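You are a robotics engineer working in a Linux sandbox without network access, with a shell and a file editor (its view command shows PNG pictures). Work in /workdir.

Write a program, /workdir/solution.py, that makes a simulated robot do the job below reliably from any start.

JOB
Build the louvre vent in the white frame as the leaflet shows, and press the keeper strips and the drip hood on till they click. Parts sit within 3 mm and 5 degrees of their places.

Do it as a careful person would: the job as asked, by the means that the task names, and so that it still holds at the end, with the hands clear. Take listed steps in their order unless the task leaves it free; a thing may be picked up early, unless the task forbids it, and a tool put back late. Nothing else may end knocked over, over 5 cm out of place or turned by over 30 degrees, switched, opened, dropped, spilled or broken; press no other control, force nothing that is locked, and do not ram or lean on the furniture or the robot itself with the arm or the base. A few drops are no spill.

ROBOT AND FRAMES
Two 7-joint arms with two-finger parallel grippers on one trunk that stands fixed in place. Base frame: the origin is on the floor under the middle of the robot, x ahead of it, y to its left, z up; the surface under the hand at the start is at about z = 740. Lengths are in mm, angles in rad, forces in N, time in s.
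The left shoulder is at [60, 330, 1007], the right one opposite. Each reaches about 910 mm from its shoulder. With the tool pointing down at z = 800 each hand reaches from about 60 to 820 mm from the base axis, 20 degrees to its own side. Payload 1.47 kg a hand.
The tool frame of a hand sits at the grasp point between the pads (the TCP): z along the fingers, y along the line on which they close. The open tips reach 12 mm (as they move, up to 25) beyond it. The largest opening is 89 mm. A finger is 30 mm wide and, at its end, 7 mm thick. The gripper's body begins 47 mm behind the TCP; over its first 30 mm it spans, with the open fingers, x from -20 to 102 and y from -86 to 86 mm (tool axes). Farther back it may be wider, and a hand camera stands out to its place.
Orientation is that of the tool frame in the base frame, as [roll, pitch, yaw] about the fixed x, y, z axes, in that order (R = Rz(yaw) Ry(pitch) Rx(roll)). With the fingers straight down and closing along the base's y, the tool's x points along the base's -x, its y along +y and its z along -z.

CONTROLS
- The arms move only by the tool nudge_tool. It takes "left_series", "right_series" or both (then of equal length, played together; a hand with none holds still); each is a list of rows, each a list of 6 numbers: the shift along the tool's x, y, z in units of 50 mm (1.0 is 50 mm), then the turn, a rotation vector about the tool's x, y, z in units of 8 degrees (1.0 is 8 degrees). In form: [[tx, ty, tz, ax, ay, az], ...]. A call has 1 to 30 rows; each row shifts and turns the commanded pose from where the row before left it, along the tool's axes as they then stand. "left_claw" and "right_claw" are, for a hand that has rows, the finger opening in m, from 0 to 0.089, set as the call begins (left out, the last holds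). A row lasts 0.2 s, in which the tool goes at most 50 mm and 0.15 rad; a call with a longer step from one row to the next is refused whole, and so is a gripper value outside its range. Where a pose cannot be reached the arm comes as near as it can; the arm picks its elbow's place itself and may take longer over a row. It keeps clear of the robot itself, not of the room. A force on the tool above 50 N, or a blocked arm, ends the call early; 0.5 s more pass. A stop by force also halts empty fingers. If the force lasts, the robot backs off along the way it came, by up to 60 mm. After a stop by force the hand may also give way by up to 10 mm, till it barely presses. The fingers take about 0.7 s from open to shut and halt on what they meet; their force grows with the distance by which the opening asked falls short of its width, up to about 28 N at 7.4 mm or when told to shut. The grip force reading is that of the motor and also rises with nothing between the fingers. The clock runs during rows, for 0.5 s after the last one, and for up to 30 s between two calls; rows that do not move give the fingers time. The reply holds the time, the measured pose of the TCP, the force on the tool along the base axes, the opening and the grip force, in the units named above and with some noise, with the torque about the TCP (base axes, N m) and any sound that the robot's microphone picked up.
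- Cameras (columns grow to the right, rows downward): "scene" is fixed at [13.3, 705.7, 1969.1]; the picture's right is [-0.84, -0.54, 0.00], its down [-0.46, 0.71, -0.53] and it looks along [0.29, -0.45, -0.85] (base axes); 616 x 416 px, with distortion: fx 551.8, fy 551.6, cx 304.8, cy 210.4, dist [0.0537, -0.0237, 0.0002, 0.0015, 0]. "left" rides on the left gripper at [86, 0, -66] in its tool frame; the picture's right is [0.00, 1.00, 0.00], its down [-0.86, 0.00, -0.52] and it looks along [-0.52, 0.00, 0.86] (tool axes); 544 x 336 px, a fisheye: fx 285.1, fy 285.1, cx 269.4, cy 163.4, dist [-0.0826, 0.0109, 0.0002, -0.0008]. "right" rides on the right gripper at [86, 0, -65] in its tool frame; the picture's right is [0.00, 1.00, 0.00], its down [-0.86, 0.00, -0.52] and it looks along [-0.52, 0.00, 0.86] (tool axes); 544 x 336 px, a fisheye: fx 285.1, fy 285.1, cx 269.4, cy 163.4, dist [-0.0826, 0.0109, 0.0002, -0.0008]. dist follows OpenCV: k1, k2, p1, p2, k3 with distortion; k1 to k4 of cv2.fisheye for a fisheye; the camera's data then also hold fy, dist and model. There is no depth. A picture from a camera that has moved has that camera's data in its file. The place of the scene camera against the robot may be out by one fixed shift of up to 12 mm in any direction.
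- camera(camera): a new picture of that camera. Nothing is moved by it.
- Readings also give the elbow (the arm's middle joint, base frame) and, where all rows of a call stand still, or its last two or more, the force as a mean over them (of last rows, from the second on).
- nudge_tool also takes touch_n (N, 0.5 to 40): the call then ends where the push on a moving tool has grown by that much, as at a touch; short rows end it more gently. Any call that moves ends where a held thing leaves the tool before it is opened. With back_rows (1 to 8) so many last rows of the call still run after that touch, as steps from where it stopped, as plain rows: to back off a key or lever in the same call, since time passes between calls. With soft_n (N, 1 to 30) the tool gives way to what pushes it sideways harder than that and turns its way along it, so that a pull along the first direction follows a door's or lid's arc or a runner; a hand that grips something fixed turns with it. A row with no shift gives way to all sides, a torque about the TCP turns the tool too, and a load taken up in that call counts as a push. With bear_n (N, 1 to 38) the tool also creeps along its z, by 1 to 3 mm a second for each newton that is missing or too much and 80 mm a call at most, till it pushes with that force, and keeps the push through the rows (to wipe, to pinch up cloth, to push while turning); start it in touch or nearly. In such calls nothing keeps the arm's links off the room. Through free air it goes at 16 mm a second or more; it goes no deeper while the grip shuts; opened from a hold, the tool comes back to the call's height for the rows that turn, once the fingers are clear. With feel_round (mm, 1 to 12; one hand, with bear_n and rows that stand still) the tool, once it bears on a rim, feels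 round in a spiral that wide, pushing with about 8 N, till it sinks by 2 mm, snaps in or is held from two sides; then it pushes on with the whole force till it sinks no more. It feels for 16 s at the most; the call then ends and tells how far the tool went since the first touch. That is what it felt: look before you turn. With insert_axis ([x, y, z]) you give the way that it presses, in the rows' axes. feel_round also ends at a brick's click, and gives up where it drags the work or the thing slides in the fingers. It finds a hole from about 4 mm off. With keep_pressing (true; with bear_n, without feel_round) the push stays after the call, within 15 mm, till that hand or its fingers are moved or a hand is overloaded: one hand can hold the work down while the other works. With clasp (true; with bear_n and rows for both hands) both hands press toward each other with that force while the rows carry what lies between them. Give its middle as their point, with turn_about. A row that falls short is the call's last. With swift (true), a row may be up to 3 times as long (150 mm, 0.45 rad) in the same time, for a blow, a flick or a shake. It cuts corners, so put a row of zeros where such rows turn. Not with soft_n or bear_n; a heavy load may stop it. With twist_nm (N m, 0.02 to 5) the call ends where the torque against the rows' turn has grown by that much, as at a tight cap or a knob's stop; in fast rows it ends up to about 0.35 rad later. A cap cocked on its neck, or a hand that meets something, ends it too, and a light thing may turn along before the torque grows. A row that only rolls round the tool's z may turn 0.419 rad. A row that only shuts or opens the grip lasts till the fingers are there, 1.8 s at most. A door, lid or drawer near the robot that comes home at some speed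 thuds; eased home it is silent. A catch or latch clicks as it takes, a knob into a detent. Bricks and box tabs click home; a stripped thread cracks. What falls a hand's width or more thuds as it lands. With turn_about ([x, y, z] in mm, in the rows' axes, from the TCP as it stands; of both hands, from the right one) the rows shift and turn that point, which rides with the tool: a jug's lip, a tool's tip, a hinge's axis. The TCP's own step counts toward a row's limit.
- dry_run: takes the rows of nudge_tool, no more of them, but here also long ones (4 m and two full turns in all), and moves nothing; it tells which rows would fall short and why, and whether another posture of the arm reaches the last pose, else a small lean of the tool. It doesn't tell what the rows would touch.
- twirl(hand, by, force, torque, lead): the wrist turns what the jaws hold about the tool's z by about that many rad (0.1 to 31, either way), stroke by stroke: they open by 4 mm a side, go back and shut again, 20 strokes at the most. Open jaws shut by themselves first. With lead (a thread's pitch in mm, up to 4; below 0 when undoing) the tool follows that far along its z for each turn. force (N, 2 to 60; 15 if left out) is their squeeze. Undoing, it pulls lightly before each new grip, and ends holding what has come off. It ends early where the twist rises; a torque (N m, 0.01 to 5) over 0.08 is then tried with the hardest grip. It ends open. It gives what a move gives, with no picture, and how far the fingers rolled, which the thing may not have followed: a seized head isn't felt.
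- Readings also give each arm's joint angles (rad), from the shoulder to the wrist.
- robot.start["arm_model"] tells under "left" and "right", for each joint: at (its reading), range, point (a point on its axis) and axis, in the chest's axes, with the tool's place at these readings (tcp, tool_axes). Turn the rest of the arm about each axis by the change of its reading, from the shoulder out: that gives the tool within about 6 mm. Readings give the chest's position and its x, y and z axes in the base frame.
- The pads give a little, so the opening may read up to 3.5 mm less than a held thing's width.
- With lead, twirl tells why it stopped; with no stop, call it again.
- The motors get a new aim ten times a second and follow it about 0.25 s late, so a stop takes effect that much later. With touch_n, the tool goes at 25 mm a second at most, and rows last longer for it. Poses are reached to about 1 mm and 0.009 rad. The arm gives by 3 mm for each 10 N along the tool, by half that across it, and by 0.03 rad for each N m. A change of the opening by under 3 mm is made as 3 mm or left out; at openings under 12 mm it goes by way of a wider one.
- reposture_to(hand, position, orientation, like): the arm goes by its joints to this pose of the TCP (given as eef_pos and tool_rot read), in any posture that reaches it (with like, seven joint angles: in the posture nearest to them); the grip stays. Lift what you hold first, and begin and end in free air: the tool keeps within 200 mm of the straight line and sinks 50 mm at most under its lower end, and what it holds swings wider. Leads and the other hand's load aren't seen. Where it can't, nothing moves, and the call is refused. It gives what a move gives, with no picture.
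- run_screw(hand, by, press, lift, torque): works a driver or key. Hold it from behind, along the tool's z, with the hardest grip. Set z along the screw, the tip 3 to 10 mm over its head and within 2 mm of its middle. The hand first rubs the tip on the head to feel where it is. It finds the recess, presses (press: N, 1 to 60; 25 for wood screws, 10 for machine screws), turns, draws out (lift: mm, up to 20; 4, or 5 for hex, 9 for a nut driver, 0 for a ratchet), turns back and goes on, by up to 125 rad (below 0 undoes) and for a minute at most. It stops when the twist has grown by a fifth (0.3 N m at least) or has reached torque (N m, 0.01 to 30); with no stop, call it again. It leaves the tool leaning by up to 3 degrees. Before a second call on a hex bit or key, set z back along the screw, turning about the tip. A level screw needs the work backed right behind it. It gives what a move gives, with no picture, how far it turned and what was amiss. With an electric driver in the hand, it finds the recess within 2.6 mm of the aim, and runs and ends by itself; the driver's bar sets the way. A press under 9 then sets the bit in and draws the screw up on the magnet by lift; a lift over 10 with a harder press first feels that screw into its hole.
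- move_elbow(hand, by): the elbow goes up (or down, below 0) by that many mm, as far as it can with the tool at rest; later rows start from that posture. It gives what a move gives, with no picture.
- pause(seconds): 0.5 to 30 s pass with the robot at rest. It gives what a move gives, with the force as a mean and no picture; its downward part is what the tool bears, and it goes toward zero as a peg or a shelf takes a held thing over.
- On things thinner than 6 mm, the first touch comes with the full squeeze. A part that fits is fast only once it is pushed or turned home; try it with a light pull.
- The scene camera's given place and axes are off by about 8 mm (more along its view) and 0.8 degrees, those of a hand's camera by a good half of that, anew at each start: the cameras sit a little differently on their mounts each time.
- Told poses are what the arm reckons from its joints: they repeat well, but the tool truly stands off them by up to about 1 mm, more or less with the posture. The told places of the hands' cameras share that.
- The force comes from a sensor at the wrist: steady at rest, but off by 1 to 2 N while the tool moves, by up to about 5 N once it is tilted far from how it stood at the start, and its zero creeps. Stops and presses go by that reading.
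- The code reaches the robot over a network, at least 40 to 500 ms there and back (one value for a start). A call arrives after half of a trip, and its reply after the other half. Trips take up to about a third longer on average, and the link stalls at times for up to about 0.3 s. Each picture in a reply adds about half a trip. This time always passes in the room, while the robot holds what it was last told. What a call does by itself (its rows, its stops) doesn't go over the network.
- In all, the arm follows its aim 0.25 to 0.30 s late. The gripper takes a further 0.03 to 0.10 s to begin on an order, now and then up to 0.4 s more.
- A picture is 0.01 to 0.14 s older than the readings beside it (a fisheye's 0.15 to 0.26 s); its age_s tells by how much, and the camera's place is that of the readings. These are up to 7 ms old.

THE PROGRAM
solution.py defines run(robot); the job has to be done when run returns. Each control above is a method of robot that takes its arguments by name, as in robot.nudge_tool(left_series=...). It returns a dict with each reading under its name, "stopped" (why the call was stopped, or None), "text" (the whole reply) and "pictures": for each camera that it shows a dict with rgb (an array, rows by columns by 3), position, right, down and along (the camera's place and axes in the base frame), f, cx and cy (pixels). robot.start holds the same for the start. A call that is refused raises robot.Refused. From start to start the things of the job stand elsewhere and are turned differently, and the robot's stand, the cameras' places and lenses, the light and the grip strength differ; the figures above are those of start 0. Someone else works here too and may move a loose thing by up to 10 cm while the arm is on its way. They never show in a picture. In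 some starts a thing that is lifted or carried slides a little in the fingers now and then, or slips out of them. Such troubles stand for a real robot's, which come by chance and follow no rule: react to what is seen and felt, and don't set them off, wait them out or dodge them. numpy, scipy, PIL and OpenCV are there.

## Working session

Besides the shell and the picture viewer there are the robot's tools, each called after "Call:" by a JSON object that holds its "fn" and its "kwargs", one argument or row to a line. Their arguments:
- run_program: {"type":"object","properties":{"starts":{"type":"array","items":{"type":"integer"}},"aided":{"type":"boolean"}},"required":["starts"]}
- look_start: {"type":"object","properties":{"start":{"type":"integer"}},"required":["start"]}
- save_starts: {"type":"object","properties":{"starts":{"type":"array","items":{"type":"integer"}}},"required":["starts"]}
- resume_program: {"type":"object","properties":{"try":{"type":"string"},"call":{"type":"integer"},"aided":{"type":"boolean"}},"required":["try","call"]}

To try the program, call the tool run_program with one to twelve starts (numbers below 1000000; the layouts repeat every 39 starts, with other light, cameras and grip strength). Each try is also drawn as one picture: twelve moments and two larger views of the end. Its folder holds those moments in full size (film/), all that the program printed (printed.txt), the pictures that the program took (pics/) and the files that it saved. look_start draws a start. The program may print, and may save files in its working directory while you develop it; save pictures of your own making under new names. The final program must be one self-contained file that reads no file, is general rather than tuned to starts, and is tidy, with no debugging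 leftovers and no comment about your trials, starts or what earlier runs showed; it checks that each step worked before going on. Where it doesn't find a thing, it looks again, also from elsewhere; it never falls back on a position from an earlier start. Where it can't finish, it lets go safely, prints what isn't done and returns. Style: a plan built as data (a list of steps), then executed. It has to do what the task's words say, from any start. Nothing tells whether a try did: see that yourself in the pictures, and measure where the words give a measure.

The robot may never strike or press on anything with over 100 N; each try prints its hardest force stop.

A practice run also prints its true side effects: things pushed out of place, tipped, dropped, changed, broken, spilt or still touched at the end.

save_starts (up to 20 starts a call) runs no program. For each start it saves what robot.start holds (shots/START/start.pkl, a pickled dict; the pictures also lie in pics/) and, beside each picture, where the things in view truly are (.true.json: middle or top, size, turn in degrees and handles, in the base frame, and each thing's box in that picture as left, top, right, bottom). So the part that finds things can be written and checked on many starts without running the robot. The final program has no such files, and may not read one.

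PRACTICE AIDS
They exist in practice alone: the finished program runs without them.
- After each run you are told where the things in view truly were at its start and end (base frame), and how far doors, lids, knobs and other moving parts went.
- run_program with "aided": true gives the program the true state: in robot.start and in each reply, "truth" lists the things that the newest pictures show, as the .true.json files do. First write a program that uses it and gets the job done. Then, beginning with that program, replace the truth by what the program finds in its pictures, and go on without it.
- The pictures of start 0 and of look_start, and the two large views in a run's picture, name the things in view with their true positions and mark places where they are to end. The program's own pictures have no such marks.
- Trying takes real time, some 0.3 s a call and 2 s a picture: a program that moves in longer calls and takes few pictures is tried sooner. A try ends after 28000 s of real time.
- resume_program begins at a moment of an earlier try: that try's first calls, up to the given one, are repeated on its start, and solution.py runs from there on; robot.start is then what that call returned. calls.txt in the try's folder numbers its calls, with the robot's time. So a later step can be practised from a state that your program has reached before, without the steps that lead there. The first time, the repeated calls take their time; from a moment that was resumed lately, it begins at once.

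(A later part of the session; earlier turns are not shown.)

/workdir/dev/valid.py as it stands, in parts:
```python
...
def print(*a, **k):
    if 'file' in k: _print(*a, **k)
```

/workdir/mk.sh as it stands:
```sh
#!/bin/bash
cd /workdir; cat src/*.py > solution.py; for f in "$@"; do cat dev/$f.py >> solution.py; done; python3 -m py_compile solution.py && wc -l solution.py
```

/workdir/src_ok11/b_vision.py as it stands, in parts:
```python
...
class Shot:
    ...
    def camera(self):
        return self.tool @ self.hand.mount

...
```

```bash
cd /workdir; sed -n 120,160p src/d_robot.py; sed -n 198,225p src/d_robot.py; cat > solution.py <<'E'
def run(robot):
    r = robot.start
    print(r['stopped'], r['time_s'], r['right_eef_pos'], r['right_tool_rot'], 'F', r['right_ft_force'], 'gap', r['right_finger_gap'], r['right_grip_force'])
    print(r['text'][:300])
E
```

```text
        self.rest = resting[self.strain(resting).argmin()]

    def reading(self, name):
        return np.array(self.readings[f'{self.side}_{name}'], float)

    @property
    def leverage(self):
        """How the tool shifts and turns, in its own axes, for a degree of each joint."""
        tool, *others = self.chain(self.joints + np.radians(np.eye(8, 7, -1) / 100))[0]
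        return 100 * np.array([difference(tool, other) for other in others])

    @property
    def pose(self):
        """The tool's pose as told, put right for the offsets of the joints."""
        told = shift(*self.reading('eef_pos'))
        told[:3, :3] = Rotation.from_euler('xyz', self.reading('tool_rot')).as_matrix()
        return told @ motion(self.offsets @ self.leverage)

    @property
    def joints(self):
        return self.reading('joint angles')

    @property
    def gap(self):
        return float(self.reading('finger_gap'))

    @property
    def holds_something(self):
        return self.gap > 1.2 and self.reading('grip_force') > 6

    def call(self, control, **arguments):
        """Works a control of the robot; gives the reason why it stopped early, or an empty text."""
        reply = getattr(self.robot, control)(**arguments)
        self.readings.update(reply)
        self.clicks += bool(re.search(r'heard.*(snap|click)', reply['text']))
        return reply['stopped'] or ''

    def give_up(self, reason):
        self.aim = self.pose
        raise Trouble(f'the {self.side} hand was stopped: {reason}')

        self.aim = tool @ motion(self.offsets @ self.leverage)

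    def feel(self):
        """Force and torque (N mm) on the tool at rest, in the base axes."""
        self.call('pause', seconds=0.6)
        return np.array([self.reading('ft_force'), 1000 * self.reading('torque')])

    def bear(self, push, free):
        """Presses with a force, given in the base axes, till that is reached or something clicks, and eases off.

        The arm gives unevenly, so it is steered by how the force differs from its reading in free air.
        """
        start, clicks = self.aim, self.clicks
        with contextlib.suppress(Trouble):
            for _ in range(14):
                missing = push + self.reading('ft_force') - free
                if self.clicks > clicks or missing @ unit(push) < 3:
                    break
                self.move(shift(*np.clip(0.25 * missing, -6, 6)) @ self.aim, stride=3, still=1)
        self.move(start, stride=6)

    def shoot(self):
        self.call('pause', seconds=0.6)
        return Shot(self, self.robot.camera(camera=self.side)['pictures'][self.side])
```

Call:
{"fn": "resume_program", "kwargs": {
  "try": "071_start274",
  "call": 491
}}

```text
start 274: the program ran to its end; ended at 841 s after 0 calls; force stops 1, the hardest at 50 N; side effects: lv hood is still touched; picture: runs/074_start274/film.png
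truly, at the start (base frame, mm): insect screen middle [520.0, -265.0, 748.0], turned 67.0 degrees; black slat comb middle [531.0, -26.0, 767.0], turned -90.0 degrees; black slat comb middle [531.0, -78.0, 767.0], turned -90.0 degrees; louvre slat middle [431.0, 405.0, 764.0], turned -90.0 degrees; louvre slat middle [461.0, 405.0, 764.0], turned -90.0 degrees; louvre slat middle [491.0, 405.0, 764.0], turned -90.0 degrees; louvre slat middle [521.0, 405.0, 764.0], turned -90.0 degrees; louvre slat middle [551.0, 405.0, 764.0], turned -90.0 degrees; louvre slat middle [581.0, 405.0, 764.0], turned -90.0 degrees; louvre slat middle [611.0, 405.0, 764.0], turned -90.0 degrees; white keeper strip middle [660.0, 409.0, 746.0], turned 6.0 degrees; white keeper strip middle [767.0, 430.0, 746.0], turned -23.0 degrees; drip hood middle [746.0, -222.0, 747.0], turned 14.0 degrees; label middle [579.0, 665.0, 815.0], turned -90.0 degrees; label feeder middle [617.0, 665.0, 777.0], turned -90.0 degrees
truly, at the end (base frame, mm): insect screen middle [566.0, 134.0, 761.0], turned 90.0 degrees; black slat comb middle [567.0, 224.0, 776.0], turned -90.0 degrees; black slat comb middle [566.0, 46.0, 776.0], turned -90.0 degrees; louvre slat middle [488.0, 136.0, 779.0], turned -90.0 degrees; louvre slat middle [623.0, 135.0, 779.0], turned 90.0 degrees; louvre slat middle [650.0, 136.0, 779.0], turned -90.0 degrees; louvre slat middle [569.0, 135.0, 779.0], turned 90.0 degrees; louvre slat middle [596.0, 135.0, 779.0], turned 90.0 degrees; louvre slat middle [542.0, 135.0, 779.0], turned 90.0 degrees; louvre slat middle [515.0, 134.0, 779.0], turned -90.0 degrees; white keeper strip middle [566.0, 46.0, 803.0], turned -90.0 degrees; white keeper strip middle [567.0, 224.0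, 803.0], turned 90.0 degrees; drip hood middle [398.0, -219.0, 748.0], turned 0.0 degrees; label middle [579.0, 665.0, 815.0], turned -90.0 degrees; tongued end channel middle [700.0, -547.0, 783.0], turned 86.0 degrees
stopped in row 12 (right hand): the force on the tool passed its limit at 50 N (the readings are from after the stop); the commanded pose is now the measured one 841.0 [397.9, -220.9, 771.0] [-3.129, -0.26, -0.004] F [-1.1, -4.2, 13.5] gap 22.1 16.8
time_s: 841.0
left_eef_pos: [299.5, 560.0, 1080.0]
left_tool_rot: [-3.141, 0.0, 2.443]
left_ft_force: [0.4, 0.4, -0.4]
left_torque: [-0.06, 0.04, -0.03]
left_finger_gap: 0.0
left_grip_force: 22.3
left_joint angles: [-0.518, -0.506, -0.185, 2.182, -0.089, 1.459, 1.772]
left_elbow: [-29.0, 289.9, 1288
```

```bash
cd /workdir; cp tmp/clean_071.py solution.py; grep -h "slid to" runs/0[4567]*/log.txt | awk '{print int($NF+0.5)}' | sort -n | uniq -c | tr '\n' ';'; echo; cat dev/slidex.py | head -60; cat dev/only.py; grep -n "def hood_shape" -A12 src/a_geometry.py; grep -n "closing=" src_ok*/e_plan.py | cut -c1-160
```

```text
      2 0;      1 10;      2 12;      1 14;     15 16;      8 17;     16 18;     59 19;     23 20;      9 21;      6 22;      5 23;     13 24;     34 25;

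# ---- slide experiments
def slide2(self, part, hand, grasp, track, press, closing, stride):
    poses = [pose for a, b in zip((grasp.taking(part), *track), track) for pose in between(a, b, 80, 30)]
    above, tool, *onward = self.course(grasp, None, poses)
    self.travel(hand, [above, tool, *onward], grasp.opening)
    free = hand.feel()[0]
    self.descend(hand, shift(z=3) @ tool)
    hand.move(shift(z=-5) @ tool, stride=1, touch=3)
    height = (hand.pose - tool)[2, 3]
    hand.move(shift(z=height - press - 0.5) @ tool)
    f0 = hand.reading('ft_force') - free
    hand.grip(closing); g0 = hand.gap; f1 = hand.reading('ft_force') - free
    why = ''
    try:
        for pose in track:
            if hand.move(shift(z=height - press) @ pose @ grasp.tool, stride=stride, touch=20): why = 'touch'; break
    except Trouble as e: why = str(e)[45:85]
    reached = hand.pose @ inv(grasp.tool)
    log('SLIDE', press, closing, stride, 'h %.1f' % height, 'F %.0f %.0f' % (f0[2], f1[2]), (hand.reading('ft_force') - free).round(), 'gap', g0, hand.gap, 'short %.0f' % norm((reached - track[-1])[:2, 3]), why)
    part.pose, part.merit = shift(*reached[:2, 3], self.table) @ turn('z', heading(reached)), 2.0
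    hand.grip(grasp.opening)
def _run(robot):
    b = Builder(robot)
    b.survey({SCREEN: 1, COMB: 2, KEEPER: 2, HOOD: 1})
    for i in (0, 1, 2): b.carry_out(PLAN[i])
    far = b.frame.pose @ shift(170, -330) @ turn('z', 25)
    near = b.top.pose @ shift(20, -330)
    hand = b.hands[0]
    for k, (press, closing, stride) in enumerate([(p, c, 5) for _ in range(2) for p in (2.5, 1, 0) for c in (0, 23.5)] + [(-0.5, 0, 5), (-0.5, 23.5, 5), (4, 0, 5), (4, 23.5, 5)]):
        for goal in (near, far):
            part = [p for p in b.loose if p.kind is HOOD][0]
            goal = min((goal, goal @ turn('z', 180)), key=lambda g: abs(difference(part.pose, g)[5]))
            for again in range(3):
                holds = {h: c + 0.2 * hand.follow([p @ h[1].tool for p in between(part.pose, goal, 80, 30)])[1].min(initial=99) for h, c in b.holds(part, SLIDING).items() if h[0] is hand}
                grasp = min(holds, key=holds.get)[1]; before = part.pose
                if not b.confirm(part, b.look_over(part, Carry(hand, grasp))):
                    b.loose.remove(part); part = next(b.find_again(HOOD, (part.pose[:3, 3] + last[:3, 3]) / 2)); b.loose.append(part); log('LOST', P(part.pose))
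                elif norm(difference(before, part.pose)) < 6: break
                else: log('OFF', difference(before, part.pose)[[0, 1, 5]])
            last = part.pose
            slide2(b, part, hand, grasp, (goal,), press, closing, stride)
_carry_out = Builder.carry_out
ONLY = (0, 1, 2, 12)
Builder.carry_out = lambda b, step: _carry_out(b, step) if any(step is PLAN[i] for i in ONLY) else None
194:def hood_shape():
195-    return Shape([box(-74, 74, -12.5, -2.5, 11, 14.7), box(-74, 74, -12.5, -9.5, 0, 11),
196-                  box(-74, 74, -5.6, -2.5, 0, 11),
197-                  prism([(-2.5, 14.7), (12.3, 2.6), (10.9, 1), (-3.9, 13.2)], 0, -74, 74)], 4)
198-
199-
200-def tip_reach(gap):
201-    """How far the finger tips stand out beyond the TCP at this opening."""
202-    return math.sqrt(55 ** 2 - (gap / 2 - 9.035) ** 2) - 30.04
203-
204-
205-def open_fingers_shape():
206-    return Shape([box(-14.4, 15, s * 44.4, s * outer, back, front)
src_ok1/e_plan.py:30:def pinches(width, opening, top, tips, offsets, pitches, yaws=(0, 180), closing=0):
src_ok1/e_plan.py:49:    for grasp in pinches(24.8, 31, 3, (-1.5,), (0, 25, -25, 50, -50), (-45, -55), closing=22):
src_ok10/e_plan.py:35:def pinches(width, opening, top, tips, offsets, pitches, yaws=(0, 180), closing=0):
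src_ok10/e_plan.py:81:SLIDING = [*pinches(24.8, 34, 3, (1,), (0,), (0, -15, -30, -45), closing=15)]
src_ok10/e_plan.py:82:TURNING = upsetting(pinches(20, 52, 8, (1,), (0,), (-45,), closing=12), 'z', (25, -25, 40, -40), 0)
src_ok11/e_plan.py:35:def pinches(width, opening, top, tips, offsets, pitches, yaws=(0, 180), closing=0):
src_ok11/e_plan.py:81:SLIDING = [*pinches(24.8, 34, 3, (1,), (0,), (0, -15, -30, -45), closing=15)]
src_ok11/e_plan.py:82:TURNING = upsetting(pinches(20, 52, 8, (1,), (0,), (-45,), closing=12), 'z', (25, -25, 40, -40), 0)
src_ok11pre/e_plan.py:35:def pinches(width, opening, top, tips, offsets, pitches, yaws=(0, 180), closing=0):
src_ok11pre/e_plan.py:81:SLIDING = [*pinches(24.8, 34, 3, (1,), (0,), (0, -15, -30, -45), closing=15)]
src_ok11pre/e_plan.py:82:TURNING = upsetting(pinches(20, 52, 8, (1,), (0,), (-45,), closing=12), 'z', (25, -25, 40, -40), 0)
src_ok2/e_plan.py:31:def pinches(width, opening, top, tips, offsets, pitches, yaws=(0, 180), closing=0):
src_ok3/e_plan.py:31:def pinches(width, opening, top, tips, offsets, pitches, yaws=(0, 180), closing=0):
src_ok4/e_plan.py:35:def pinches(width, opening, top, tips, offsets, pitches, yaws=(0, 180), closing=0):
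src_ok4/e_plan.py:65:SLIDING = [*pinches(24.8, 34, 3, (1,), (0,), (0, -15, -30, -45), closing=21.5)]
src_ok4/e_plan.py:66:TURNING = upsetting(pinches(20, 52, 8, (1,), (0,), (-45,), closing=12), 'z', (25, -25, 40, -40), 0)
src_ok5/e_plan.py:35:def pinches(width, opening, top, tips, offsets, pitches, yaws=(0, 180), closing=0):
src_ok5/e_plan.py:65:SLIDING = [*pinches(24.8, 34, 3, (1,), (0,), (0, -15, -30, -45), closing=15)]
src_ok5/e_plan.py:66:TURNING = upsetting(pinches(20, 52, 8, (1,), (0,), (-45,), closing=12), 'z', (25, -25, 40, -40), 0)
src_ok6/e_plan.py:35:def pinches(width, opening, top, tips, offsets, pitches, yaws=(0, 180), closing=0):
src_ok6/e_plan.py:65:SLIDING = [*pinches(24.8, 34, 3, (1,), (0,), (0, -15, -30, -45), closing=15)]
src_ok6/e_plan.py:66:TURNING = upsetting(pinches(20, 52, 8, (1,), (0,), (-45,), closing=12), 'z', (25, -25, 40, -40), 0)
src_ok7/e_plan.py:35:def pinches(width, opening, top, tips, offsets, pitches, yaws=(0, 180), closing=0):
src_ok7/e_plan.py:82:SLIDING = [*pinches(24.8, 34, 3, (1,), (0,), (0, -15, -30, -45), closing=15)]
src_ok7/e_plan.py:83:TURNING = upsetting(pinches(20, 52, 8, (1,), (0,), (-45,), closing=12), 'z', (25, -25, 40, -40), 0)
src_ok8/e_plan.py:35:def pinches(width, opening, top, tips, offsets, pitches, yaws=(0, 180), closing=0):
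src_ok8/e_plan.py:80:SLIDING = [*pinches(24.8, 34, 3, (1,), (0,), (0, -15, -30, -45), closing=15)]
src_ok8/e_plan.py:81:TURNING = upsetting(pinches(20, 52, 8, (1,), (0,), (-45,), closing=12), 'z', (25, -25, 40, -40), 0)
src_ok9/e_plan.py:35:def pinches(width, opening, top, tips, offsets, pitches, yaws=(0, 180), closing=0):
src_ok9/e_plan.py:81:SLIDING = [*pinches(24.8, 34, 3, (1,), (0,), (0, -15, -30, -45), closing=15)]
src_ok9/e_plan.py:82:TURNING = upsetting(pinches(20, 52, 8, (1,), (0,), (-45,), closing=12), 'z', (25, -25, 40, -40), 0)
```

```bash
cd /workdir; ./mk.sh; cmp solution.py tmp/clean_071.py && cmp solution.py runs/071_start264/solution.py && echo same
```

```text
1934 solution.py
same
```

Call:
{"fn": "run_program", "kwargs": {
  "starts": [276,277,278,279,280,281,282,283,284,285,286,287]
}}

```text
start 276: the program ran to its end; ended at 1172 s after 595 calls; force stops 0; side effects: none; picture: runs/075_start276/film.png
truly, at the start (base frame, mm): insect screen middle [468.0, -432.0, 748.0], turned -169.0 degrees; black slat comb middle [481.0, -176.0, 767.0], turned -90.0 degrees; black slat comb middle [689.0, -276.0, 763.0], turned -100.0 degrees; louvre slat middle [381.0, 255.0, 764.0], turned -90.0 degrees; louvre slat middle [411.0, 255.0, 764.0], turned -90.0 degrees; louvre slat middle [441.0, 255.0, 764.0], turned -90.0 degrees; louvre slat middle [471.0, 255.0, 764.0], turned -90.0 degrees; louvre slat middle [501.0, 255.0, 764.0], turned -90.0 degrees; louvre slat middle [531.0, 255.0, 764.0], turned -90.0 degrees; louvre slat middle [561.0, 255.0, 764.0], turned -90.0 degrees; white keeper strip middle [634.0, 250.0, 746.0], turned 3.0 degrees; white keeper strip middle [768.0, 356.0, 746.0], turned 155.0 degrees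; drip hood middle [801.0, -333.0, 747.0], turned 2.0 degrees; label middle [529.0, 515.0, 815.0], turned -90.0 degrees; label feeder middle [567.0, 515.0, 777.0], turned -90.0 degrees
truly, at the end (base frame, mm): insect screen middle [516.0, -15.0, 761.0], turned 90.0 degrees; black slat comb middle [516.0, -104.0, 776.0], turned -90.0 degrees; black slat comb middle [517.0, 73.0, 776.0], turned -90.0 degrees; louvre slat middle [493.0, -16.0, 779.0], turned 90.0 degrees; louvre slat middle [574.0, -16.0, 779.0], turned -90.0 degrees; louvre slat middle [601.0, -15.0, 779.0], turned 90.0 degrees; louvre slat middle [547.0, -16.0, 779.0], turned 90.0 degrees; louvre slat middle [466.0, -16.0, 779.0], turned 90.0 degrees; louvre slat middle [520.0, -15.0, 779.0], turned 90.0 degrees; louvre slat middle [439.0, -16.0, 779.0], turned 90.0 degrees; white keeper strip middle [517.0, 73.0, 803.0], turned -90.0 degrees; white keeper strip middle [516.0, -104.0, 803.0], turned 90.0 degrees; drip hood middle [632.0, -15.0, 796.0], turned -90.0 degrees; label middle [529.0, 515.0, 815.0], turned -90.0 degrees; mailer right front ear middle [387.0, 720.0, 741.0], turned to -0.0 degrees (shut 90.0, open 0.0); mailer right inner wall middle [471.0, 647.0, 741.0], turned to 0.0 degrees (shut 90.0, open 0.0)
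truly, parts that move: mailer right front ear turns from 90 (shut) to 0 (open) degrees: -0 at the start, -0 to -0 on the way, -0 at the end; mailer right inner wall turns from 90 (shut) to 0 (open) degrees: 0 at the start, 0 to 0 on the way, 0 at the end; mailer right wall top turns from 90 (shut) to 0 (open) degrees: 0 at the start, 0 to 0 on the way, 0 at the end; mailer right outer wall turns from 90 (shut) to 0 (open) degrees: 0 at the start, 0 to 0 on the way, 0 at the end
The louvre vent is built.

start 277: the program ran to its end; ended at 922 s after 495 calls; force stops 0; side effects: none; picture: runs/075_start277/film.png
truly, at the start (base frame, mm): insect screen middle [453.0, -289.0, 748.0], turned -91.0 degrees; black slat comb middle [481.0, -126.0, 767.0], turned -90.0 degrees; black slat comb middle [344.0, 114.0, 763.0], turned -179.0 degrees; louvre slat middle [381.0, 305.0, 764.0], turned -90.0 degrees; louvre slat middle [411.0, 305.0, 764.0], turned -90.0 degrees; louvre slat middle [441.0, 305.0, 764.0], turned -90.0 degrees; louvre slat middle [471.0, 305.0, 764.0], turned -90.0 degrees; louvre slat middle [501.0, 305.0, 764.0], turned -90.0 degrees; louvre slat middle [531.0, 305.0, 764.0], turned -90.0 degrees; louvre slat middle [561.0, 305.0, 764.0], turned -90.0 degrees; white keeper strip middle [615.0, 315.0, 746.0], turned 4.0 degrees; white keeper strip middle [821.0, 305.0, 746.0], turned -144.0 degrees; drip hood middle [645.0, -194.0, 747.0], turned -91.0 degrees; label middle [529.0, 565.0, 815.0], turned -90.0 degrees; leaflet middle [843.0, -69.0, 873.0], turned -91.0 degrees
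truly, at the end (base frame, mm): insect screen middle [517.0, 35.0, 761.0], turned 90.0 degrees; black slat comb middle [516.0, -54.0, 776.0], turned -90.0 degrees; black slat comb middle [516.0, 123.0, 776.0], turned -90.0 degrees; louvre slat middle [573.0, 35.0, 779.0], turned 90.0 degrees; louvre slat middle [600.0, 34.0, 779.0], turned 90.0 degrees; louvre slat middle [546.0, 35.0, 779.0], turned 90.0 degrees; louvre slat middle [519.0, 35.0, 779.0], turned -90.0 degrees; louvre slat middle [465.0, 35.0, 779.0], turned -90.0 degrees; louvre slat middle [492.0, 34.0, 779.0], turned -90.0 degrees; louvre slat middle [438.0, 34.0, 779.0], turned -90.0 degrees; white keeper strip middle [516.0, -54.0, 803.0], turned 90.0 degrees; white keeper strip middle [516.0, 123.0, 803.0], turned 90.0 degrees; drip hood middle [632.0, 35.0, 796.0], turned -90.0 degrees; label middle [529.0, 565.0, 815.0], turned -90.0 degrees; mailer right inner wall middle [471.0, 697.0, 741.0], turned to 0.0 degrees (shut 90.0, open 0.0); label feeder middle [567.0, 565.0, 777.0], turned -90.0 degrees
truly, parts that move: mailer right inner wall turns from 90 (shut) to 0 (open) degrees: 0 at the start, 0 to 0 on the way, 0 at the end
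The louvre vent is built.

start 278: the program ran to its end; ended at 1008 s after 571 calls; force stops 0; side effects: none; picture: runs/075_start278/film.png
truly, at the start (base frame, mm): insect screen middle [573.0, -287.0, 748.0], turned -179.0 degrees; black slat comb middle [481.0, -76.0, 767.0], turned -90.0 degrees; black slat comb middle [481.0, -128.0, 767.0], turned -90.0 degrees; louvre slat middle [381.0, 355.0, 764.0], turned -90.0 degrees; louvre slat middle [411.0, 355.0, 764.0], turned -90.0 degrees; louvre slat middle [441.0, 355.0, 764.0], turned -90.0 degrees; louvre slat middle [471.0, 355.0, 764.0], turned -90.0 degrees; louvre slat middle [501.0, 355.0, 764.0], turned -90.0 degrees; louvre slat middle [531.0, 355.0, 764.0], turned -90.0 degrees; louvre slat middle [561.0, 355.0, 764.0], turned -90.0 degrees; white keeper strip middle [610.0, 384.0, 746.0], turned 5.0 degrees; white keeper strip middle [789.0, 375.0, 746.0], turned 179.0 degrees; drip hood middle [689.0, -172.0, 747.0], turned 95.0 degrees; label middle [529.0, 615.0, 815.0], turned -90.0 degrees
truly, at the end (base frame, mm): insect screen middle [517.0, 86.0, 761.0], turned 90.0 degrees; black slat comb middle [517.0, -4.0, 776.0], turned -90.0 degrees; black slat comb middle [516.0, 173.0, 776.0], turned -90.0 degrees; louvre slat middle [438.0, 85.0, 779.0], turned -90.0 degrees; louvre slat middle [573.0, 86.0, 779.0], turned -90.0 degrees; louvre slat middle [600.0, 84.0, 779.0], turned -90.0 degrees; louvre slat middle [519.0, 86.0, 779.0], turned 90.0 degrees; louvre slat middle [546.0, 85.0, 779.0], turned 90.0 degrees; louvre slat middle [492.0, 84.0, 779.0], turned 90.0 degrees; louvre slat middle [465.0, 85.0, 779.0], turned -90.0 degrees; white keeper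 strip middle [517.0, -4.0, 803.0], turned 90.0 degrees; white keeper strip middle [516.0, 173.0, 803.0], turned -90.0 degrees; drip hood middle [632.0, 85.0, 796.0], turned -90.0 degrees; label middle [529.0, 615.0, 815.0], turned -90.0 degrees; label feeder middle [567.0, 615.0, 777.0], turned -90.0 degrees; mailer right inner wall middle [471.0, 747.0, 741.0], turned to 0.0 degrees (shut 90.0, open 0.0)
truly, parts that move: mailer right inner wall turns from 90 (shut) to 0 (open) degrees: 0 at the start, 0 to 0 on the way, 0 at the end
The louvre vent is built.

start 279: the program ran to its end; ended at 945 s after 510 calls; force stops 0; side effects: none; picture: runs/075_start279/film.png
truly, at the start (base frame, mm): insect screen middle [439.0, -287.0, 748.0], turned 32.0 degrees; black slat comb middle [526.0, -51.0, 763.0], turned 93.0 degrees; black slat comb middle [481.0, -128.0, 767.0], turned -90.0 degrees; louvre slat middle [381.0, 355.0, 764.0], turned -90.0 degrees; louvre slat middle [411.0, 355.0, 764.0], turned -90.0 degrees; louvre slat middle [441.0, 355.0, 764.0], turned -90.0 degrees; louvre slat middle [471.0, 355.0, 764.0], turned -90.0 degrees; louvre slat middle [501.0, 355.0, 764.0], turned -90.0 degrees; louvre slat middle [531.0, 355.0, 764.0], turned -90.0 degrees; louvre slat middle [561.0, 355.0, 764.0], turned -90.0 degrees; white keeper strip middle [614.0, 413.0, 746.0], turned 4.0 degrees; white keeper strip middle [767.0, 414.0, 746.0], turned -165.0 degrees; drip hood middle [714.0, -279.0, 747.0], turned 141.0 degrees
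truly, at the end (base frame, mm): insect screen middle [516.0, 86.0, 761.0], turned -90.0 degrees; black slat comb middle [515.0, -3.0, 776.0], turned -90.0 degrees; black slat comb middle [516.0, 173.0, 776.0], turned -90.0 degrees; louvre slat middle [438.0, 85.0, 779.0], turned -90.0 degrees; louvre slat middle [600.0, 85.0, 779.0], turned -90.0 degrees; louvre slat middle [546.0, 85.0, 779.0], turned -90.0 degrees; louvre slat middle [519.0, 85.0, 779.0], turned 90.0 degrees; louvre slat middle [573.0, 85.0, 779.0], turned 90.0 degrees; louvre slat middle [492.0, 85.0, 779.0], turned 90.0 degrees; louvre slat middle [465.0, 85.0, 779.0], turned 90.0 degrees; white keeper strip middle [515.0, -3.0, 803.0], turned -90.0 degrees; white keeper strip middle [516.0, 173.0, 803.0], turned 90.0 degrees; drip hood middle [632.0, 85.0, 796.0], turned -90.0 degrees; label middle [529.0, 615.0, 815.0], turned -90.0 degrees; label feeder middle [567.0, 615.0, 777.0], turned -90.0 degrees; mailer right inner wall middle [471.0, 747.0, 741.0], turned to 0.0 degrees (shut 90.0, open 0.0)
truly, parts that move: mailer right inner wall turns from 90 (shut) to 0 (open) degrees: 0 at the start, 0 to 0 on the way, 0 at the end; mailer right outer wall turns from 90 (shut) to 0 (open) degrees: 0 at the start, 0 to 0 on the way, 0 at the end; mailer right back ear turns from 90 (shut) to 0 (open) degrees: 0 at the start, 0 to 0 on the way, 0 at the end; mailer right front ear turns from 90 (shut) to 0 (open) degrees: -0 at the start, -0 to -0 on the way, -0 at the end
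The louvre vent is built.

start 280: the program ran to its end; ended at 1090 s after 571 calls; force stops 0; side effects: none; picture: runs/075_start280/film.png
truly, at the start (base frame, mm): insect screen middle [677.0, -446.0, 748.0], turned 13.0 degrees; black slat comb middle [581.0, -176.0, 767.0], turned -90.0 degrees; black slat comb middle [581.0, -228.0, 767.0], turned -90.0 degrees; louvre slat middle [481.0, 255.0, 764.0], turned -90.0 degrees; louvre slat middle [511.0, 255.0, 764.0], turned -90.0 degrees; louvre slat middle [541.0, 255.0, 764.0], turned -90.0 degrees; louvre slat middle [571.0, 255.0, 764.0], turned -90.0 degrees; louvre slat middle [601.0, 255.0, 764.0], turned -90.0 degrees; louvre slat middle [631.0, 255.0, 764.0], turned -90.0 degrees; louvre slat middle [661.0, 255.0, 764.0], turned -90.0 degrees; white keeper strip middle [716.0, 249.0, 746.0], turned -5.0 degrees; white keeper strip middle [869.0, 327.0, 746.0], turned 118.0 degrees; drip hood middle [867.0, -238.0, 747.0], turned 179.0 degrees; mailer right front ear middle [486.0, 720.0, 741.0], turned to -0.0 degrees (shut 90.0, open 0.0); label middle [629.0, 515.0, 815.0], turned -90.0 degrees; mailer right inner wall middle [571.0, 647.0, 741.0], turned to 0.0 degrees (shut 90.0, open 0.0)
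truly, at the end (base frame, mm): insect screen middle [617.0, -15.0, 761.0], turned 90.0 degrees; black slat comb middle [617.0, 73.0, 776.0], turned -90.0 degrees; black slat comb middle [617.0, -103.0, 776.0], turned -90.0 degrees; louvre slat middle [539.0, -15.0, 779.0], turned 90.0 degrees; louvre slat middle [593.0, -15.0, 779.0], turned -90.0 degrees; louvre slat middle [620.0, -15.0, 779.0], turned -90.0 degrees; louvre slat middle [701.0, -15.0, 779.0], turned 90.0 degrees; louvre slat middle [647.0, -15.0, 779.0], turned 90.0 degrees; louvre slat middle [674.0, -14.0, 779.0], turned -90.0 degrees; louvre slat middle [566.0, -16.0, 779.0], turned 90.0 degrees; white keeper strip middle [617.0, -103.0, 803.0], turned 90.0 degrees; white keeper strip middle [617.0, 73.0, 803.0], turned 90.0 degrees; drip hood middle [732.0, -15.0, 796.0], turned -90.0 degrees; mailer right front ear middle [486.0, 720.0, 741.0], turned to -0.0 degrees (shut 90.0, open 0.0); label middle [629.0, 515.0, 815.0], turned -90.0 degrees
truly, parts that move: mailer right front ear turns from 90 (shut) to 0 (open) degrees: -0 at the start, -0 to -0 on the way, -0 at the end; mailer right inner wall turns from 90 (shut) to 0 (open) degrees: 0 at the start, 0 to 0 on the way, 0 at the end; mailer right wall top turns from 90 (shut) to 0 (open) degrees: 0 at the start, 0 to 0 on the way, 0 at the end; mailer right lid wing turns from 90 (shut) to 0 (open) degrees: 0 at the start, 0 to 0 on the way, 0 at the end
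The louvre vent is built.

start 281: the program ran to its end; ended at 1054 s after 547 calls; force stops 0; side effects: none; picture: runs/075_start281/film.png
truly, at the start (base frame, mm): insect screen middle [518.0, -367.0, 748.0], turned 85.0 degrees; black slat comb middle [481.0, -176.0, 767.0], turned -90.0 degrees; black slat comb middle [481.0, -228.0, 767.0], turned -90.0 degrees; louvre slat middle [381.0, 255.0, 764.0], turned -90.0 degrees; louvre slat middle [411.0, 255.0, 764.0], turned -90.0 degrees; louvre slat middle [441.0, 255.0, 764.0], turned -90.0 degrees; louvre slat middle [471.0, 255.0, 764.0], turned -90.0 degrees; louvre slat middle [501.0, 255.0, 764.0], turned -90.0 degrees; louvre slat middle [531.0, 255.0, 764.0], turned -90.0 degrees; louvre slat middle [561.0, 255.0, 764.0], turned -90.0 degrees; white keeper strip middle [619.0, 256.0, 746.0], turned 3.0 degrees; white keeper strip middle [690.0, 304.0, 746.0], turned -7.0 degrees; drip hood middle [781.0, -325.0, 747.0], turned -2.0 degrees; label middle [529.0, 515.0, 815.0], turned -90.0 degrees; label feeder middle [567.0, 515.0, 777.0], turned -90.0 degrees
truly, at the end (base frame, mm): insect screen middle [517.0, -14.0, 761.0], turned 90.0 degrees; black slat comb middle [516.0, 73.0, 776.0], turned -90.0 degrees; black slat comb middle [516.0, -104.0, 776.0], turned -90.0 degrees; louvre slat middle [438.0, -14.0, 779.0], turned -90.0 degrees; louvre slat middle [600.0, -16.0, 779.0], turned -90.0 degrees; louvre slat middle [519.0, -16.0, 779.0], turned 90.0 degrees; louvre slat middle [573.0, -15.0, 779.0], turned 90.0 degrees; louvre slat middle [546.0, -16.0, 779.0], turned 90.0 degrees; louvre slat middle [492.0, -15.0, 779.0], turned -90.0 degrees;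 louvre slat middle [465.0, -16.0, 779.0], turned -90.0 degrees; white keeper strip middle [516.0, 73.0, 803.0], turned 90.0 degrees; white keeper strip middle [516.0, -104.0, 803.0], turned 90.0 degrees; drip hood middle [632.0, -15.0, 796.0], turned -90.0 degrees; label middle [529.0, 515.0, 815.0], turned -90.0 degrees; mailer right front ear middle [387.0, 720.0, 741.0], turned to -0.0 degrees (shut 90.0, open 0.0); mailer right inner wall middle [471.0, 647.0, 741.0], turned to 0.0 degrees (shut 90.0, open 0.0)
truly, parts that move: mailer right front ear turns from 90 (shut) to 0 (open) degrees: -0 at the start, -0 to -0 on the way, -0 at the end; mailer right inner wall turns from 90 (shut) to 0 (open) degrees: 0 at the start, 0 to 0 on the way, 0 at the end
The louvre vent is built.

start 282: the program ran to its end; ended at 1027 s after 514 calls; force stops 0; side effects: none; picture: runs/075_start282/film.png
truly, at the start (base frame, mm): insect screen middle [487.0, -405.0, 748.0], turned -148.0 degrees; black slat comb middle [706.0, 92.0, 763.0], turned -177.0 degrees; black slat comb middle [481.0, -228.0, 767.0], turned -90.0 degrees; louvre slat middle [381.0, 255.0, 764.0], turned -90.0 degrees; louvre slat middle [411.0, 255.0, 764.0], turned -90.0 degrees; louvre slat middle [441.0, 255.0, 764.0], turned -90.0 degrees; louvre slat middle [471.0, 255.0, 764.0], turned -90.0 degrees; louvre slat middle [501.0, 255.0, 764.0], turned -90.0 degrees; louvre slat middle [531.0, 255.0, 764.0], turned -90.0 degrees; louvre slat middle [561.0, 255.0, 764.0], turned -90.0 degrees; white keeper strip middle [610.0, 272.0, 746.0], turned -6.0 degrees; white keeper strip middle [666.0, 329.0, 746.0], turned -179.0 degrees; drip hood middle [804.0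, -321.0, 747.0], turned -141.0 degrees; label middle [529.0, 515.0, 815.0], turned -90.0 degrees
truly, at the end (base frame, mm): insect screen middle [517.0, -14.0, 761.0], turned -90.0 degrees; black slat comb middle [516.0, 73.0, 776.0], turned -90.0 degrees; black slat comb middle [516.0, -104.0, 776.0], turned -90.0 degrees; louvre slat middle [438.0, -15.0, 779.0], turned 90.0 degrees; louvre slat middle [519.0, -15.0, 779.0], turned -90.0 degrees; louvre slat middle [573.0, -15.0, 779.0], turned 90.0 degrees; louvre slat middle [600.0, -14.0, 779.0], turned 90.0 degrees; louvre slat middle [546.0, -15.0, 779.0], turned 90.0 degrees; louvre slat middle [492.0, -15.0, 779.0], turned -90.0 degrees; louvre slat middle [465.0, -15.0, 779.0], turned -90.0 degrees; white keeper strip middle [516.0, -104.0, 803.0], turned -90.0 degrees; white keeper strip middle [516.0, 73.0, 803.0], turned 90.0 degrees; drip hood middle [632.0, -15.0, 796.0], turned -90.0 degrees; label middle [529.0, 515.0, 815.0], turned -90.0 degrees; mailer right front ear middle [387.0, 720.0, 741.0], turned to -0.0 degrees (shut 90.0, open 0.0); mailer right inner wall middle [471.0, 647.0, 741.0], turned to 0.0 degrees (shut 90.0, open 0.0)
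truly, parts that move: mailer right front ear turns from 90 (shut) to 0 (open) degrees: -0 at the start, -0 to -0 on the way, -0 at the end; mailer right inner wall turns from 90 (shut) to 0 (open) degrees: 0 at the start, 0 to 0 on the way, 0 at the end; mailer right wall top turns from 90 (shut) to 0 (open) degrees: 0 at the start, 0 to 0 on the way, 0 at the end
The louvre vent is built.

start 283: the program ran to its end; ended at 1181 s after 596 calls; force stops 0; side effects: none; picture: runs/075_start283/film.png
truly, at the start (base frame, mm): insect screen middle [485.0, -401.0, 748.0], turned 115.0 degrees; black slat comb middle [481.0, -176.0, 767.0], turned -90.0 degrees; black slat comb middle [481.0, -228.0, 767.0], turned -90.0 degrees; louvre slat middle [381.0, 255.0, 764.0], turned -90.0 degrees; louvre slat middle [411.0, 255.0, 764.0], turned -90.0 degrees; louvre slat middle [441.0, 255.0, 764.0], turned -90.0 degrees; louvre slat middle [471.0, 255.0, 764.0], turned -90.0 degrees; louvre slat middle [501.0, 255.0, 764.0], turned -90.0 degrees; louvre slat middle [531.0, 255.0, 764.0], turned -90.0 degrees; louvre slat middle [561.0, 255.0, 764.0], turned -90.0 degrees; white keeper strip middle [612.0, 237.0, 746.0], turned -9.0 degrees; white keeper strip middle [678.0, 258.0, 746.0], turned -4.0 degrees; drip hood middle [669.0, -281.0, 747.0], turned -74.0 degrees; label middle [529.0, 515.0, 815.0], turned -90.0 degrees
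truly, at the end (base frame, mm): insect screen middle [517.0, -14.0, 761.0], turned 90.0 degrees; black slat comb middle [517.0, 73.0, 776.0], turned -90.0 degrees; black slat comb middle [516.0, -103.0, 776.0], turned -90.0 degrees; louvre slat middle [492.0, -15.0, 779.0], turned 90.0 degrees; louvre slat middle [546.0, -15.0, 779.0], turned -90.0 degrees; louvre slat middle [600.0, -16.0, 779.0], turned 90.0 degrees; louvre slat middle [573.0, -15.0, 779.0], turned 90.0 degrees; louvre slat middle [519.0, -15.0, 779.0], turned -90.0 degrees; louvre slat middle [465.0, -15.0, 779.0], turned -90.0 degrees; louvre slat middle [438.0, -14.0, 779.0], turned 90.0 degrees; white keeper strip middle [516.0, -103.0, 803.0], turned 90.0 degrees; white keeper strip middle [517.0, 73.0, 803.0], turned -90.0 degrees; drip hood middle [632.0, -15.0, 796.0], turned -90.0 degrees; label middle [529.0, 515.0, 815.0], turned -90.0 degrees; mailer right front ear middle [386.0, 720.0, 741.0], turned to -0.0 degrees (shut 90.0, open 0.0); mailer right inner wall middle [471.0, 647.0, 741.0], turned to 0.0 degrees (shut 90.0, open 0.0)
truly, parts that move: mailer right front ear turns from 90 (shut) to 0 (open) degrees: -0 at the start, -0 to -0 on the way, -0 at the end; mailer right inner wall turns from 90 (shut) to 0 (open) degrees: 0 at the start, 0 to 0 on the way, 0 at the end; mailer right wall top turns from 90 (shut) to 0 (open) degrees: 0 at the start, 0 to 0 on the way, 0 at the end
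The louvre vent is built.

start 284: the program ran to its end; ended at 1004 s after 505 calls; force stops 0; side effects: none; picture: runs/075_start284/film.png
truly, at the start (base frame, mm): insect screen middle [381.0, -296.0, 748.0], turned -10.0 degrees; black slat comb middle [636.0, -21.0, 763.0], turned -172.0 degrees; black slat comb middle [431.0, -128.0, 767.0], turned -90.0 degrees; louvre slat middle [331.0, 355.0, 764.0], turned -90.0 degrees; louvre slat middle [361.0, 355.0, 764.0], turned -90.0 degrees; louvre slat middle [391.0, 355.0, 764.0], turned -90.0 degrees; louvre slat middle [421.0, 355.0, 764.0], turned -90.0 degrees; louvre slat middle [451.0, 355.0, 764.0], turned -90.0 degrees; louvre slat middle [481.0, 355.0, 764.0], turned -90.0 degrees; louvre slat middle [511.0, 355.0, 764.0], turned -90.0 degrees; white keeper strip middle [634.0, 455.0, 746.0], turned -104.0 degrees; white keeper strip middle [648.0, 234.0, 746.0], turned 2.0 degrees; drip hood middle [677.0, -277.0, 747.0], turned -152.0 degrees
truly, at the end (base frame, mm): insect screen middle [467.0, 85.0, 761.0], turned -90.0 degrees; black slat comb middle [466.0, 173.0, 776.0], turned -90.0 degrees; black slat comb middle [467.0, -4.0, 776.0], turned -90.0 degrees; louvre slat middle [388.0, 85.0, 779.0], turned 90.0 degrees; louvre slat middle [469.0, 84.0, 779.0], turned -90.0 degrees; louvre slat middle [442.0, 84.0, 779.0], turned 90.0 degrees; louvre slat middle [496.0, 84.0, 779.0], turned -90.0 degrees; louvre slat middle [550.0, 85.0, 779.0], turned -90.0 degrees; louvre slat middle [523.0, 84.0, 779.0], turned 90.0 degrees; louvre slat middle [415.0, 84.0, 779.0], turned 90.0 degrees; white keeper strip middle [467.0, -4.0, 803.0], turned 90.0 degrees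; white keeper strip middle [466.0, 173.0, 803.0], turned 90.0 degrees; drip hood middle [582.0, 85.0, 796.0], turned -90.0 degrees; label middle [479.0, 615.0, 815.0], turned -90.0 degrees; label feeder middle [517.0, 615.0, 777.0], turned -90.0 degrees; mailer right inner wall middle [421.0, 747.0, 741.0], turned to 0.0 degrees (shut 90.0, open 0.0)
truly, parts that move: mailer right inner wall turns from 90 (shut) to 0 (open) degrees: 0 at the start, 0 to 0 on the way, 0 at the end
The louvre vent is built.

start 285: the program ran to its end; ended at 1042 s after 568 calls; force stops 0; side effects: none; picture: runs/075_start285/film.png
truly, at the start (base frame, mm): insect screen middle [533.0, -399.0, 748.0], turned 10.0 degrees; black slat comb middle [531.0, -126.0, 767.0], turned -90.0 degrees; black slat comb middle [531.0, -178.0, 767.0], turned -90.0 degrees; louvre slat middle [431.0, 305.0, 764.0], turned -90.0 degrees; louvre slat middle [461.0, 305.0, 764.0], turned -90.0 degrees; louvre slat middle [491.0, 305.0, 764.0], turned -90.0 degrees; louvre slat middle [521.0, 305.0, 764.0], turned -90.0 degrees; louvre slat middle [551.0, 305.0, 764.0], turned -90.0 degrees; louvre slat middle [581.0, 305.0, 764.0], turned -90.0 degrees; louvre slat middle [611.0, 305.0, 764.0], turned -90.0 degrees; white keeper strip middle [666.0, 327.0, 746.0], turned 3.0 degrees; white keeper strip middle [792.0, 422.0, 746.0], turned 176.0 degrees; drip hood middle [746.0, -201.0, 747.0], turned -84.0 degrees; label middle [579.0, 565.0, 815.0], turned -90.0 degrees
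truly, at the end (base frame, mm): insect screen middle [567.0, 35.0, 761.0], turned 90.0 degrees; black slat comb middle [567.0, 123.0, 776.0], turned -90.0 degrees; black slat comb middle [567.0, -54.0, 776.0], turned -90.0 degrees; louvre slat middle [489.0, 36.0, 779.0], turned 90.0 degrees; louvre slat middle [624.0, 35.0, 779.0], turned -90.0 degrees; louvre slat middle [651.0, 35.0, 779.0], turned -90.0 degrees; louvre slat middle [543.0, 36.0, 779.0], turned -90.0 degrees; louvre slat middle [570.0, 35.0, 779.0], turned -90.0 degrees; louvre slat middle [597.0, 34.0, 779.0], turned 90.0 degrees; louvre slat middle [516.0, 35.0, 779.0], turned 90.0 degrees; white keeper strip middle [567.0, -54.0, 803.0], turned -90.0 degrees; white keeper strip middle [567.0, 123.0, 803.0], turned 90.0 degrees; drip hood middle [682.0, 35.0, 796.0], turned -90.0 degrees; label middle [579.0, 565.0, 815.0], turned -90.0 degrees; mailer right front ear middle [437.0, 770.0, 741.0], turned to -0.0 degrees (shut 90.0, open 0.0); mailer right inner wall middle [521.0, 697.0, 741.0], turned to 0.0 degrees (shut 90.0, open 0.0)
truly, parts that move: mailer right front ear turns from 90 (shut) to 0 (open) degrees: -0 at the start, -0 to -0 on the way, -0 at the end; mailer right inner wall turns from 90 (shut) to 0 (open) degrees: 0 at the start, 0 to 0 on the way, 0 at the end; mailer right wall top turns from 90 (shut) to 0 (open) degrees: 0 at the start, 0 to 0 on the way, 0 at the end; mailer right lid wing turns from 90 (shut) to 0 (open) degrees: 0 at the start, 0 to 0 on the way, 0 at the end
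The louvre vent is built.

start 286: the program ran to its end; ended at 1017 s after 568 calls; force stops 0; side effects: none; picture: runs/075_start286/film.png
truly, at the start (base frame, mm): insect screen middle [484.0, -484.0, 748.0], turned -32.0 degrees; black slat comb middle [481.0, -226.0, 767.0], turned -90.0 degrees; black slat comb middle [481.0, -278.0, 767.0], turned -90.0 degrees; louvre slat middle [381.0, 205.0, 764.0], turned -90.0 degrees; louvre slat middle [411.0, 205.0, 764.0], turned -90.0 degrees; louvre slat middle [441.0, 205.0, 764.0], turned -90.0 degrees; louvre slat middle [471.0, 205.0, 764.0], turned -90.0 degrees; louvre slat middle [501.0, 205.0, 764.0], turned -90.0 degrees; louvre slat middle [531.0, 205.0, 764.0], turned -90.0 degrees; louvre slat middle [561.0, 205.0, 764.0], turned -90.0 degrees; white keeper strip middle [611.0, 207.0, 746.0], turned 9.0 degrees; white keeper strip middle [682.0, 141.0, 746.0], turned 10.0 degrees; drip hood middle [757.0, -356.0, 747.0], turned 115.0 degrees
truly, at the end (base frame, mm): insect screen middle [516.0, -65.0, 761.0], turned 90.0 degrees; black slat comb middle [517.0, 23.0, 776.0], turned -90.0 degrees; black slat comb middle [516.0, -153.0, 776.0], turned -90.0 degrees; louvre slat middle [465.0, -66.0, 779.0], turned -90.0 degrees; louvre slat middle [546.0, -64.0, 779.0], turned -90.0 degrees; louvre slat middle [600.0, -64.0, 779.0], turned 90.0 degrees; louvre slat middle [573.0, -64.0, 779.0], turned 90.0 degrees; louvre slat middle [492.0, -65.0, 779.0], turned 90.0 degrees; louvre slat middle [519.0, -66.0, 779.0], turned 90.0 degrees; louvre slat middle [438.0, -66.0, 779.0], turned -90.0 degrees; white keeper strip middle [516.0, -153.0, 803.0], turned 90.0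 degrees; white keeper strip middle [517.0, 23.0, 803.0], turned 90.0 degrees; label middle [529.0, 465.0, 815.0], turned -90.0 degrees; mailer right front ear middle [386.0, 670.0, 741.0], turned to -0.0 degrees (shut 90.0, open 0.0); mailer right inner wall middle [471.0, 597.0, 741.0], turned to 0.0 degrees (shut 90.0, open 0.0); mailer right outer wall middle [471.0, 662.0, 741.0], turned to 0.0 degrees (shut 90.0, open 0.0)
truly, parts that move: mailer right front ear turns from 90 (shut) to 0 (open) degrees: -0 at the start, -0 to -0 on the way, -0 at the end; mailer right inner wall turns from 90 (shut) to 0 (open) degrees: 0 at the start, 0 to 0 on the way, 0 at the end; mailer right wall top turns from 90 (shut) to 0 (open) degrees: 0 at the start, 0 to 0 on the way, 0 at the end; mailer right outer wall turns from 90 (shut) to 0 (open) degrees: 0 at the start, 0 to 0 on the way, 0 at the end
The louvre vent is built.

start 287: the program ran to its end; ended at 922 s after 494 calls; force stops 0; side effects: none; picture: runs/075_start287/film.png
truly, at the start (base frame, mm): insect screen middle [618.0, -253.0, 748.0], turned 98.0 degrees; black slat comb middle [431.0, -26.0, 767.0], turned -90.0 degrees; black slat comb middle [431.0, -78.0, 767.0], turned -90.0 degrees; louvre slat middle [331.0, 405.0, 764.0], turned -90.0 degrees; louvre slat middle [361.0, 405.0, 764.0], turned -90.0 degrees; louvre slat middle [391.0, 405.0, 764.0], turned -90.0 degrees; louvre slat middle [421.0, 405.0, 764.0], turned -90.0 degrees; louvre slat middle [451.0, 405.0, 764.0], turned -90.0 degrees; louvre slat middle [481.0, 405.0, 764.0], turned -90.0 degrees; louvre slat middle [511.0, 405.0, 764.0], turned -90.0 degrees; white keeper strip middle [565.0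, 411.0, 746.0], turned 0.0 degrees; white keeper strip middle [635.0, 439.0, 746.0], turned -5.0 degrees; drip hood middle [632.0, -27.0, 747.0], turned -114.0 degrees; label middle [479.0, 665.0, 815.0], turned -90.0 degrees; label feeder middle [517.0, 665.0, 777.0], turned -90.0 degrees; leaflet middle [798.0, 161.0, 873.0], turned -88.0 degrees
truly, at the end (base frame, mm): insect screen middle [467.0, 136.0, 761.0], turned 90.0 degrees; black slat comb middle [465.0, 46.0, 776.0], turned -90.0 degrees; black slat comb middle [466.0, 224.0, 776.0], turned -90.0 degrees; louvre slat middle [388.0, 136.0, 779.0], turned 90.0 degrees; louvre slat middle [550.0, 136.0, 779.0], turned 90.0 degrees; louvre slat middle [523.0, 135.0, 779.0], turned -90.0 degrees; louvre slat middle [469.0, 134.0, 779.0], turned -90.0 degrees; louvre slat middle [496.0, 136.0, 779.0], turned 90.0 degrees; louvre slat middle [442.0, 136.0, 779.0], turned -90.0 degrees; louvre slat middle [415.0, 135.0, 779.0], turned -90.0 degrees; white keeper strip middle [465.0, 46.0, 803.0], turned 90.0 degrees; white keeper strip middle [466.0, 224.0, 803.0], turned -90.0 degrees; drip hood middle [582.0, 135.0, 796.0], turned -90.0 degrees; label middle [479.0, 665.0, 815.0], turned -90.0 degrees; label feeder middle [517.0, 665.0, 777.0], turned -90.0 degrees; mailer right inner wall middle [421.0, 797.0, 741.0], turned to 0.0 degrees (shut 90.0, open 0.0)
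truly, parts that move: mailer right inner wall turns from 90 (shut) to 0 (open) degrees: 0 at the start, 0 to 0 on the way, 0 at the end
The louvre vent is built.
```

```bash
cd /workdir; cat > solution.py <<'E'
def run(robot):
    robot.reposture_to(hand='right', position=[520, -60, 1000], orientation=[3.1416, 0, 3.1416])
    robot.nudge_tool(right_series=[[0]*6]*4, right_claw=0.089)
    robot.camera(camera='right')
E
python3 - <<'E'
import glob
for f in sorted(glob.glob('/workdir/runs/07[15]_*/calls.txt')):
    L=[l.split()[3] for l in open(f)]
    s=''.join({'nudge_tool':'n','reposture_to':'R','pause':'p','camera':'C'}[c] for c in L)
    import re
    print(f.split('/')[-2], len(s), [m.start() for m in re.finditer(r'(R+n?pCn?){5,}',s) if m.start()>90])
E
```

```text
071_start264 532 []
071_start265 516 []
071_start266 609 [453]
071_start267 598 [248, 523]
071_start268 591 [126, 153]
071_start269 553 []
071_start270 624 [224, 554]
071_start271 492 []
071_start272 539 []
071_start273 510 []
071_start274 549 []
071_start275 570 [159]
075_start276 595 [291]
075_start277 495 []
075_start278 571 [224]
075_start279 510 []
075_start280 571 [497]
075_start281 547 []
075_start282 514 []
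075_start283 596 [282]
075_start284 505 []
075_start285 567 [406]
075_start286 568 [160]
075_start287 492 []
```

Call:
{"fn": "resume_program", "kwargs": {
  "try": "075_start286",
  "call": 568
}}

```text
start 286: the program ran to its end; ended at 1026 s after 3 calls; force stops 0; side effects: none; picture: runs/076_start286/film.png
truly, at the start (base frame, mm): insect screen middle [484.0, -484.0, 748.0], turned -32.0 degrees; black slat comb middle [481.0, -226.0, 767.0], turned -90.0 degrees; black slat comb middle [481.0, -278.0, 767.0], turned -90.0 degrees; louvre slat middle [381.0, 205.0, 764.0], turned -90.0 degrees; louvre slat middle [411.0, 205.0, 764.0], turned -90.0 degrees; louvre slat middle [441.0, 205.0, 764.0], turned -90.0 degrees; louvre slat middle [471.0, 205.0, 764.0], turned -90.0 degrees; louvre slat middle [501.0, 205.0, 764.0], turned -90.0 degrees; louvre slat middle [531.0, 205.0, 764.0], turned -90.0 degrees; louvre slat middle [561.0, 205.0, 764.0], turned -90.0 degrees; white keeper strip middle [611.0, 207.0, 746.0], turned 9.0 degrees; white keeper strip middle [682.0, 141.0, 746.0], turned 10.0 degrees; drip hood middle [757.0, -356.0, 747.0], turned 115.0 degrees
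truly, at the end (base frame, mm): insect screen middle [516.0, -65.0, 761.0], turned 90.0 degrees; black slat comb middle [517.0, 23.0, 776.0], turned -90.0 degrees; black slat comb middle [516.0, -153.0, 776.0], turned -90.0 degrees; louvre slat middle [465.0, -66.0, 779.0], turned -90.0 degrees; louvre slat middle [546.0, -64.0, 779.0], turned -90.0 degrees; louvre slat middle [600.0, -64.0, 779.0], turned 90.0 degrees; louvre slat middle [573.0, -64.0, 779.0], turned 90.0 degrees; louvre slat middle [492.0, -65.0, 779.0], turned 90.0 degrees; louvre slat middle [519.0, -66.0, 779.0], turned 90.0 degrees; louvre slat middle [438.0, -66.0, 779.0], turned -90.0 degrees; white keeper strip middle [516.0, -153.0, 803.0], turned 90.0 degrees; white keeper strip middle [517.0, 23.0, 803.0], turned 90.0 degrees; drip hood middle [632.0, -65.0, 796.0], turned -90.0 degrees; label middle [529.0, 465.0, 815.0], turned -90.0 degrees; mailer right front ear middle [386.0, 670.0, 741.0], turned to -0.0 degrees (shut 90.0, open 0.0); mailer right inner wall middle [471.0, 597.0, 741.0], turned to 0.0 degrees (shut 90.0, open 0.0)
truly, parts that move: mailer right front ear turns from 90 (shut) to 0 (open) degrees: -0 at the start, -0 to -0 on the way, -0 at the end; mailer right inner wall turns from 90 (shut) to 0 (open) degrees: 0 at the start, 0 to 0 on the way, 0 at the end
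```

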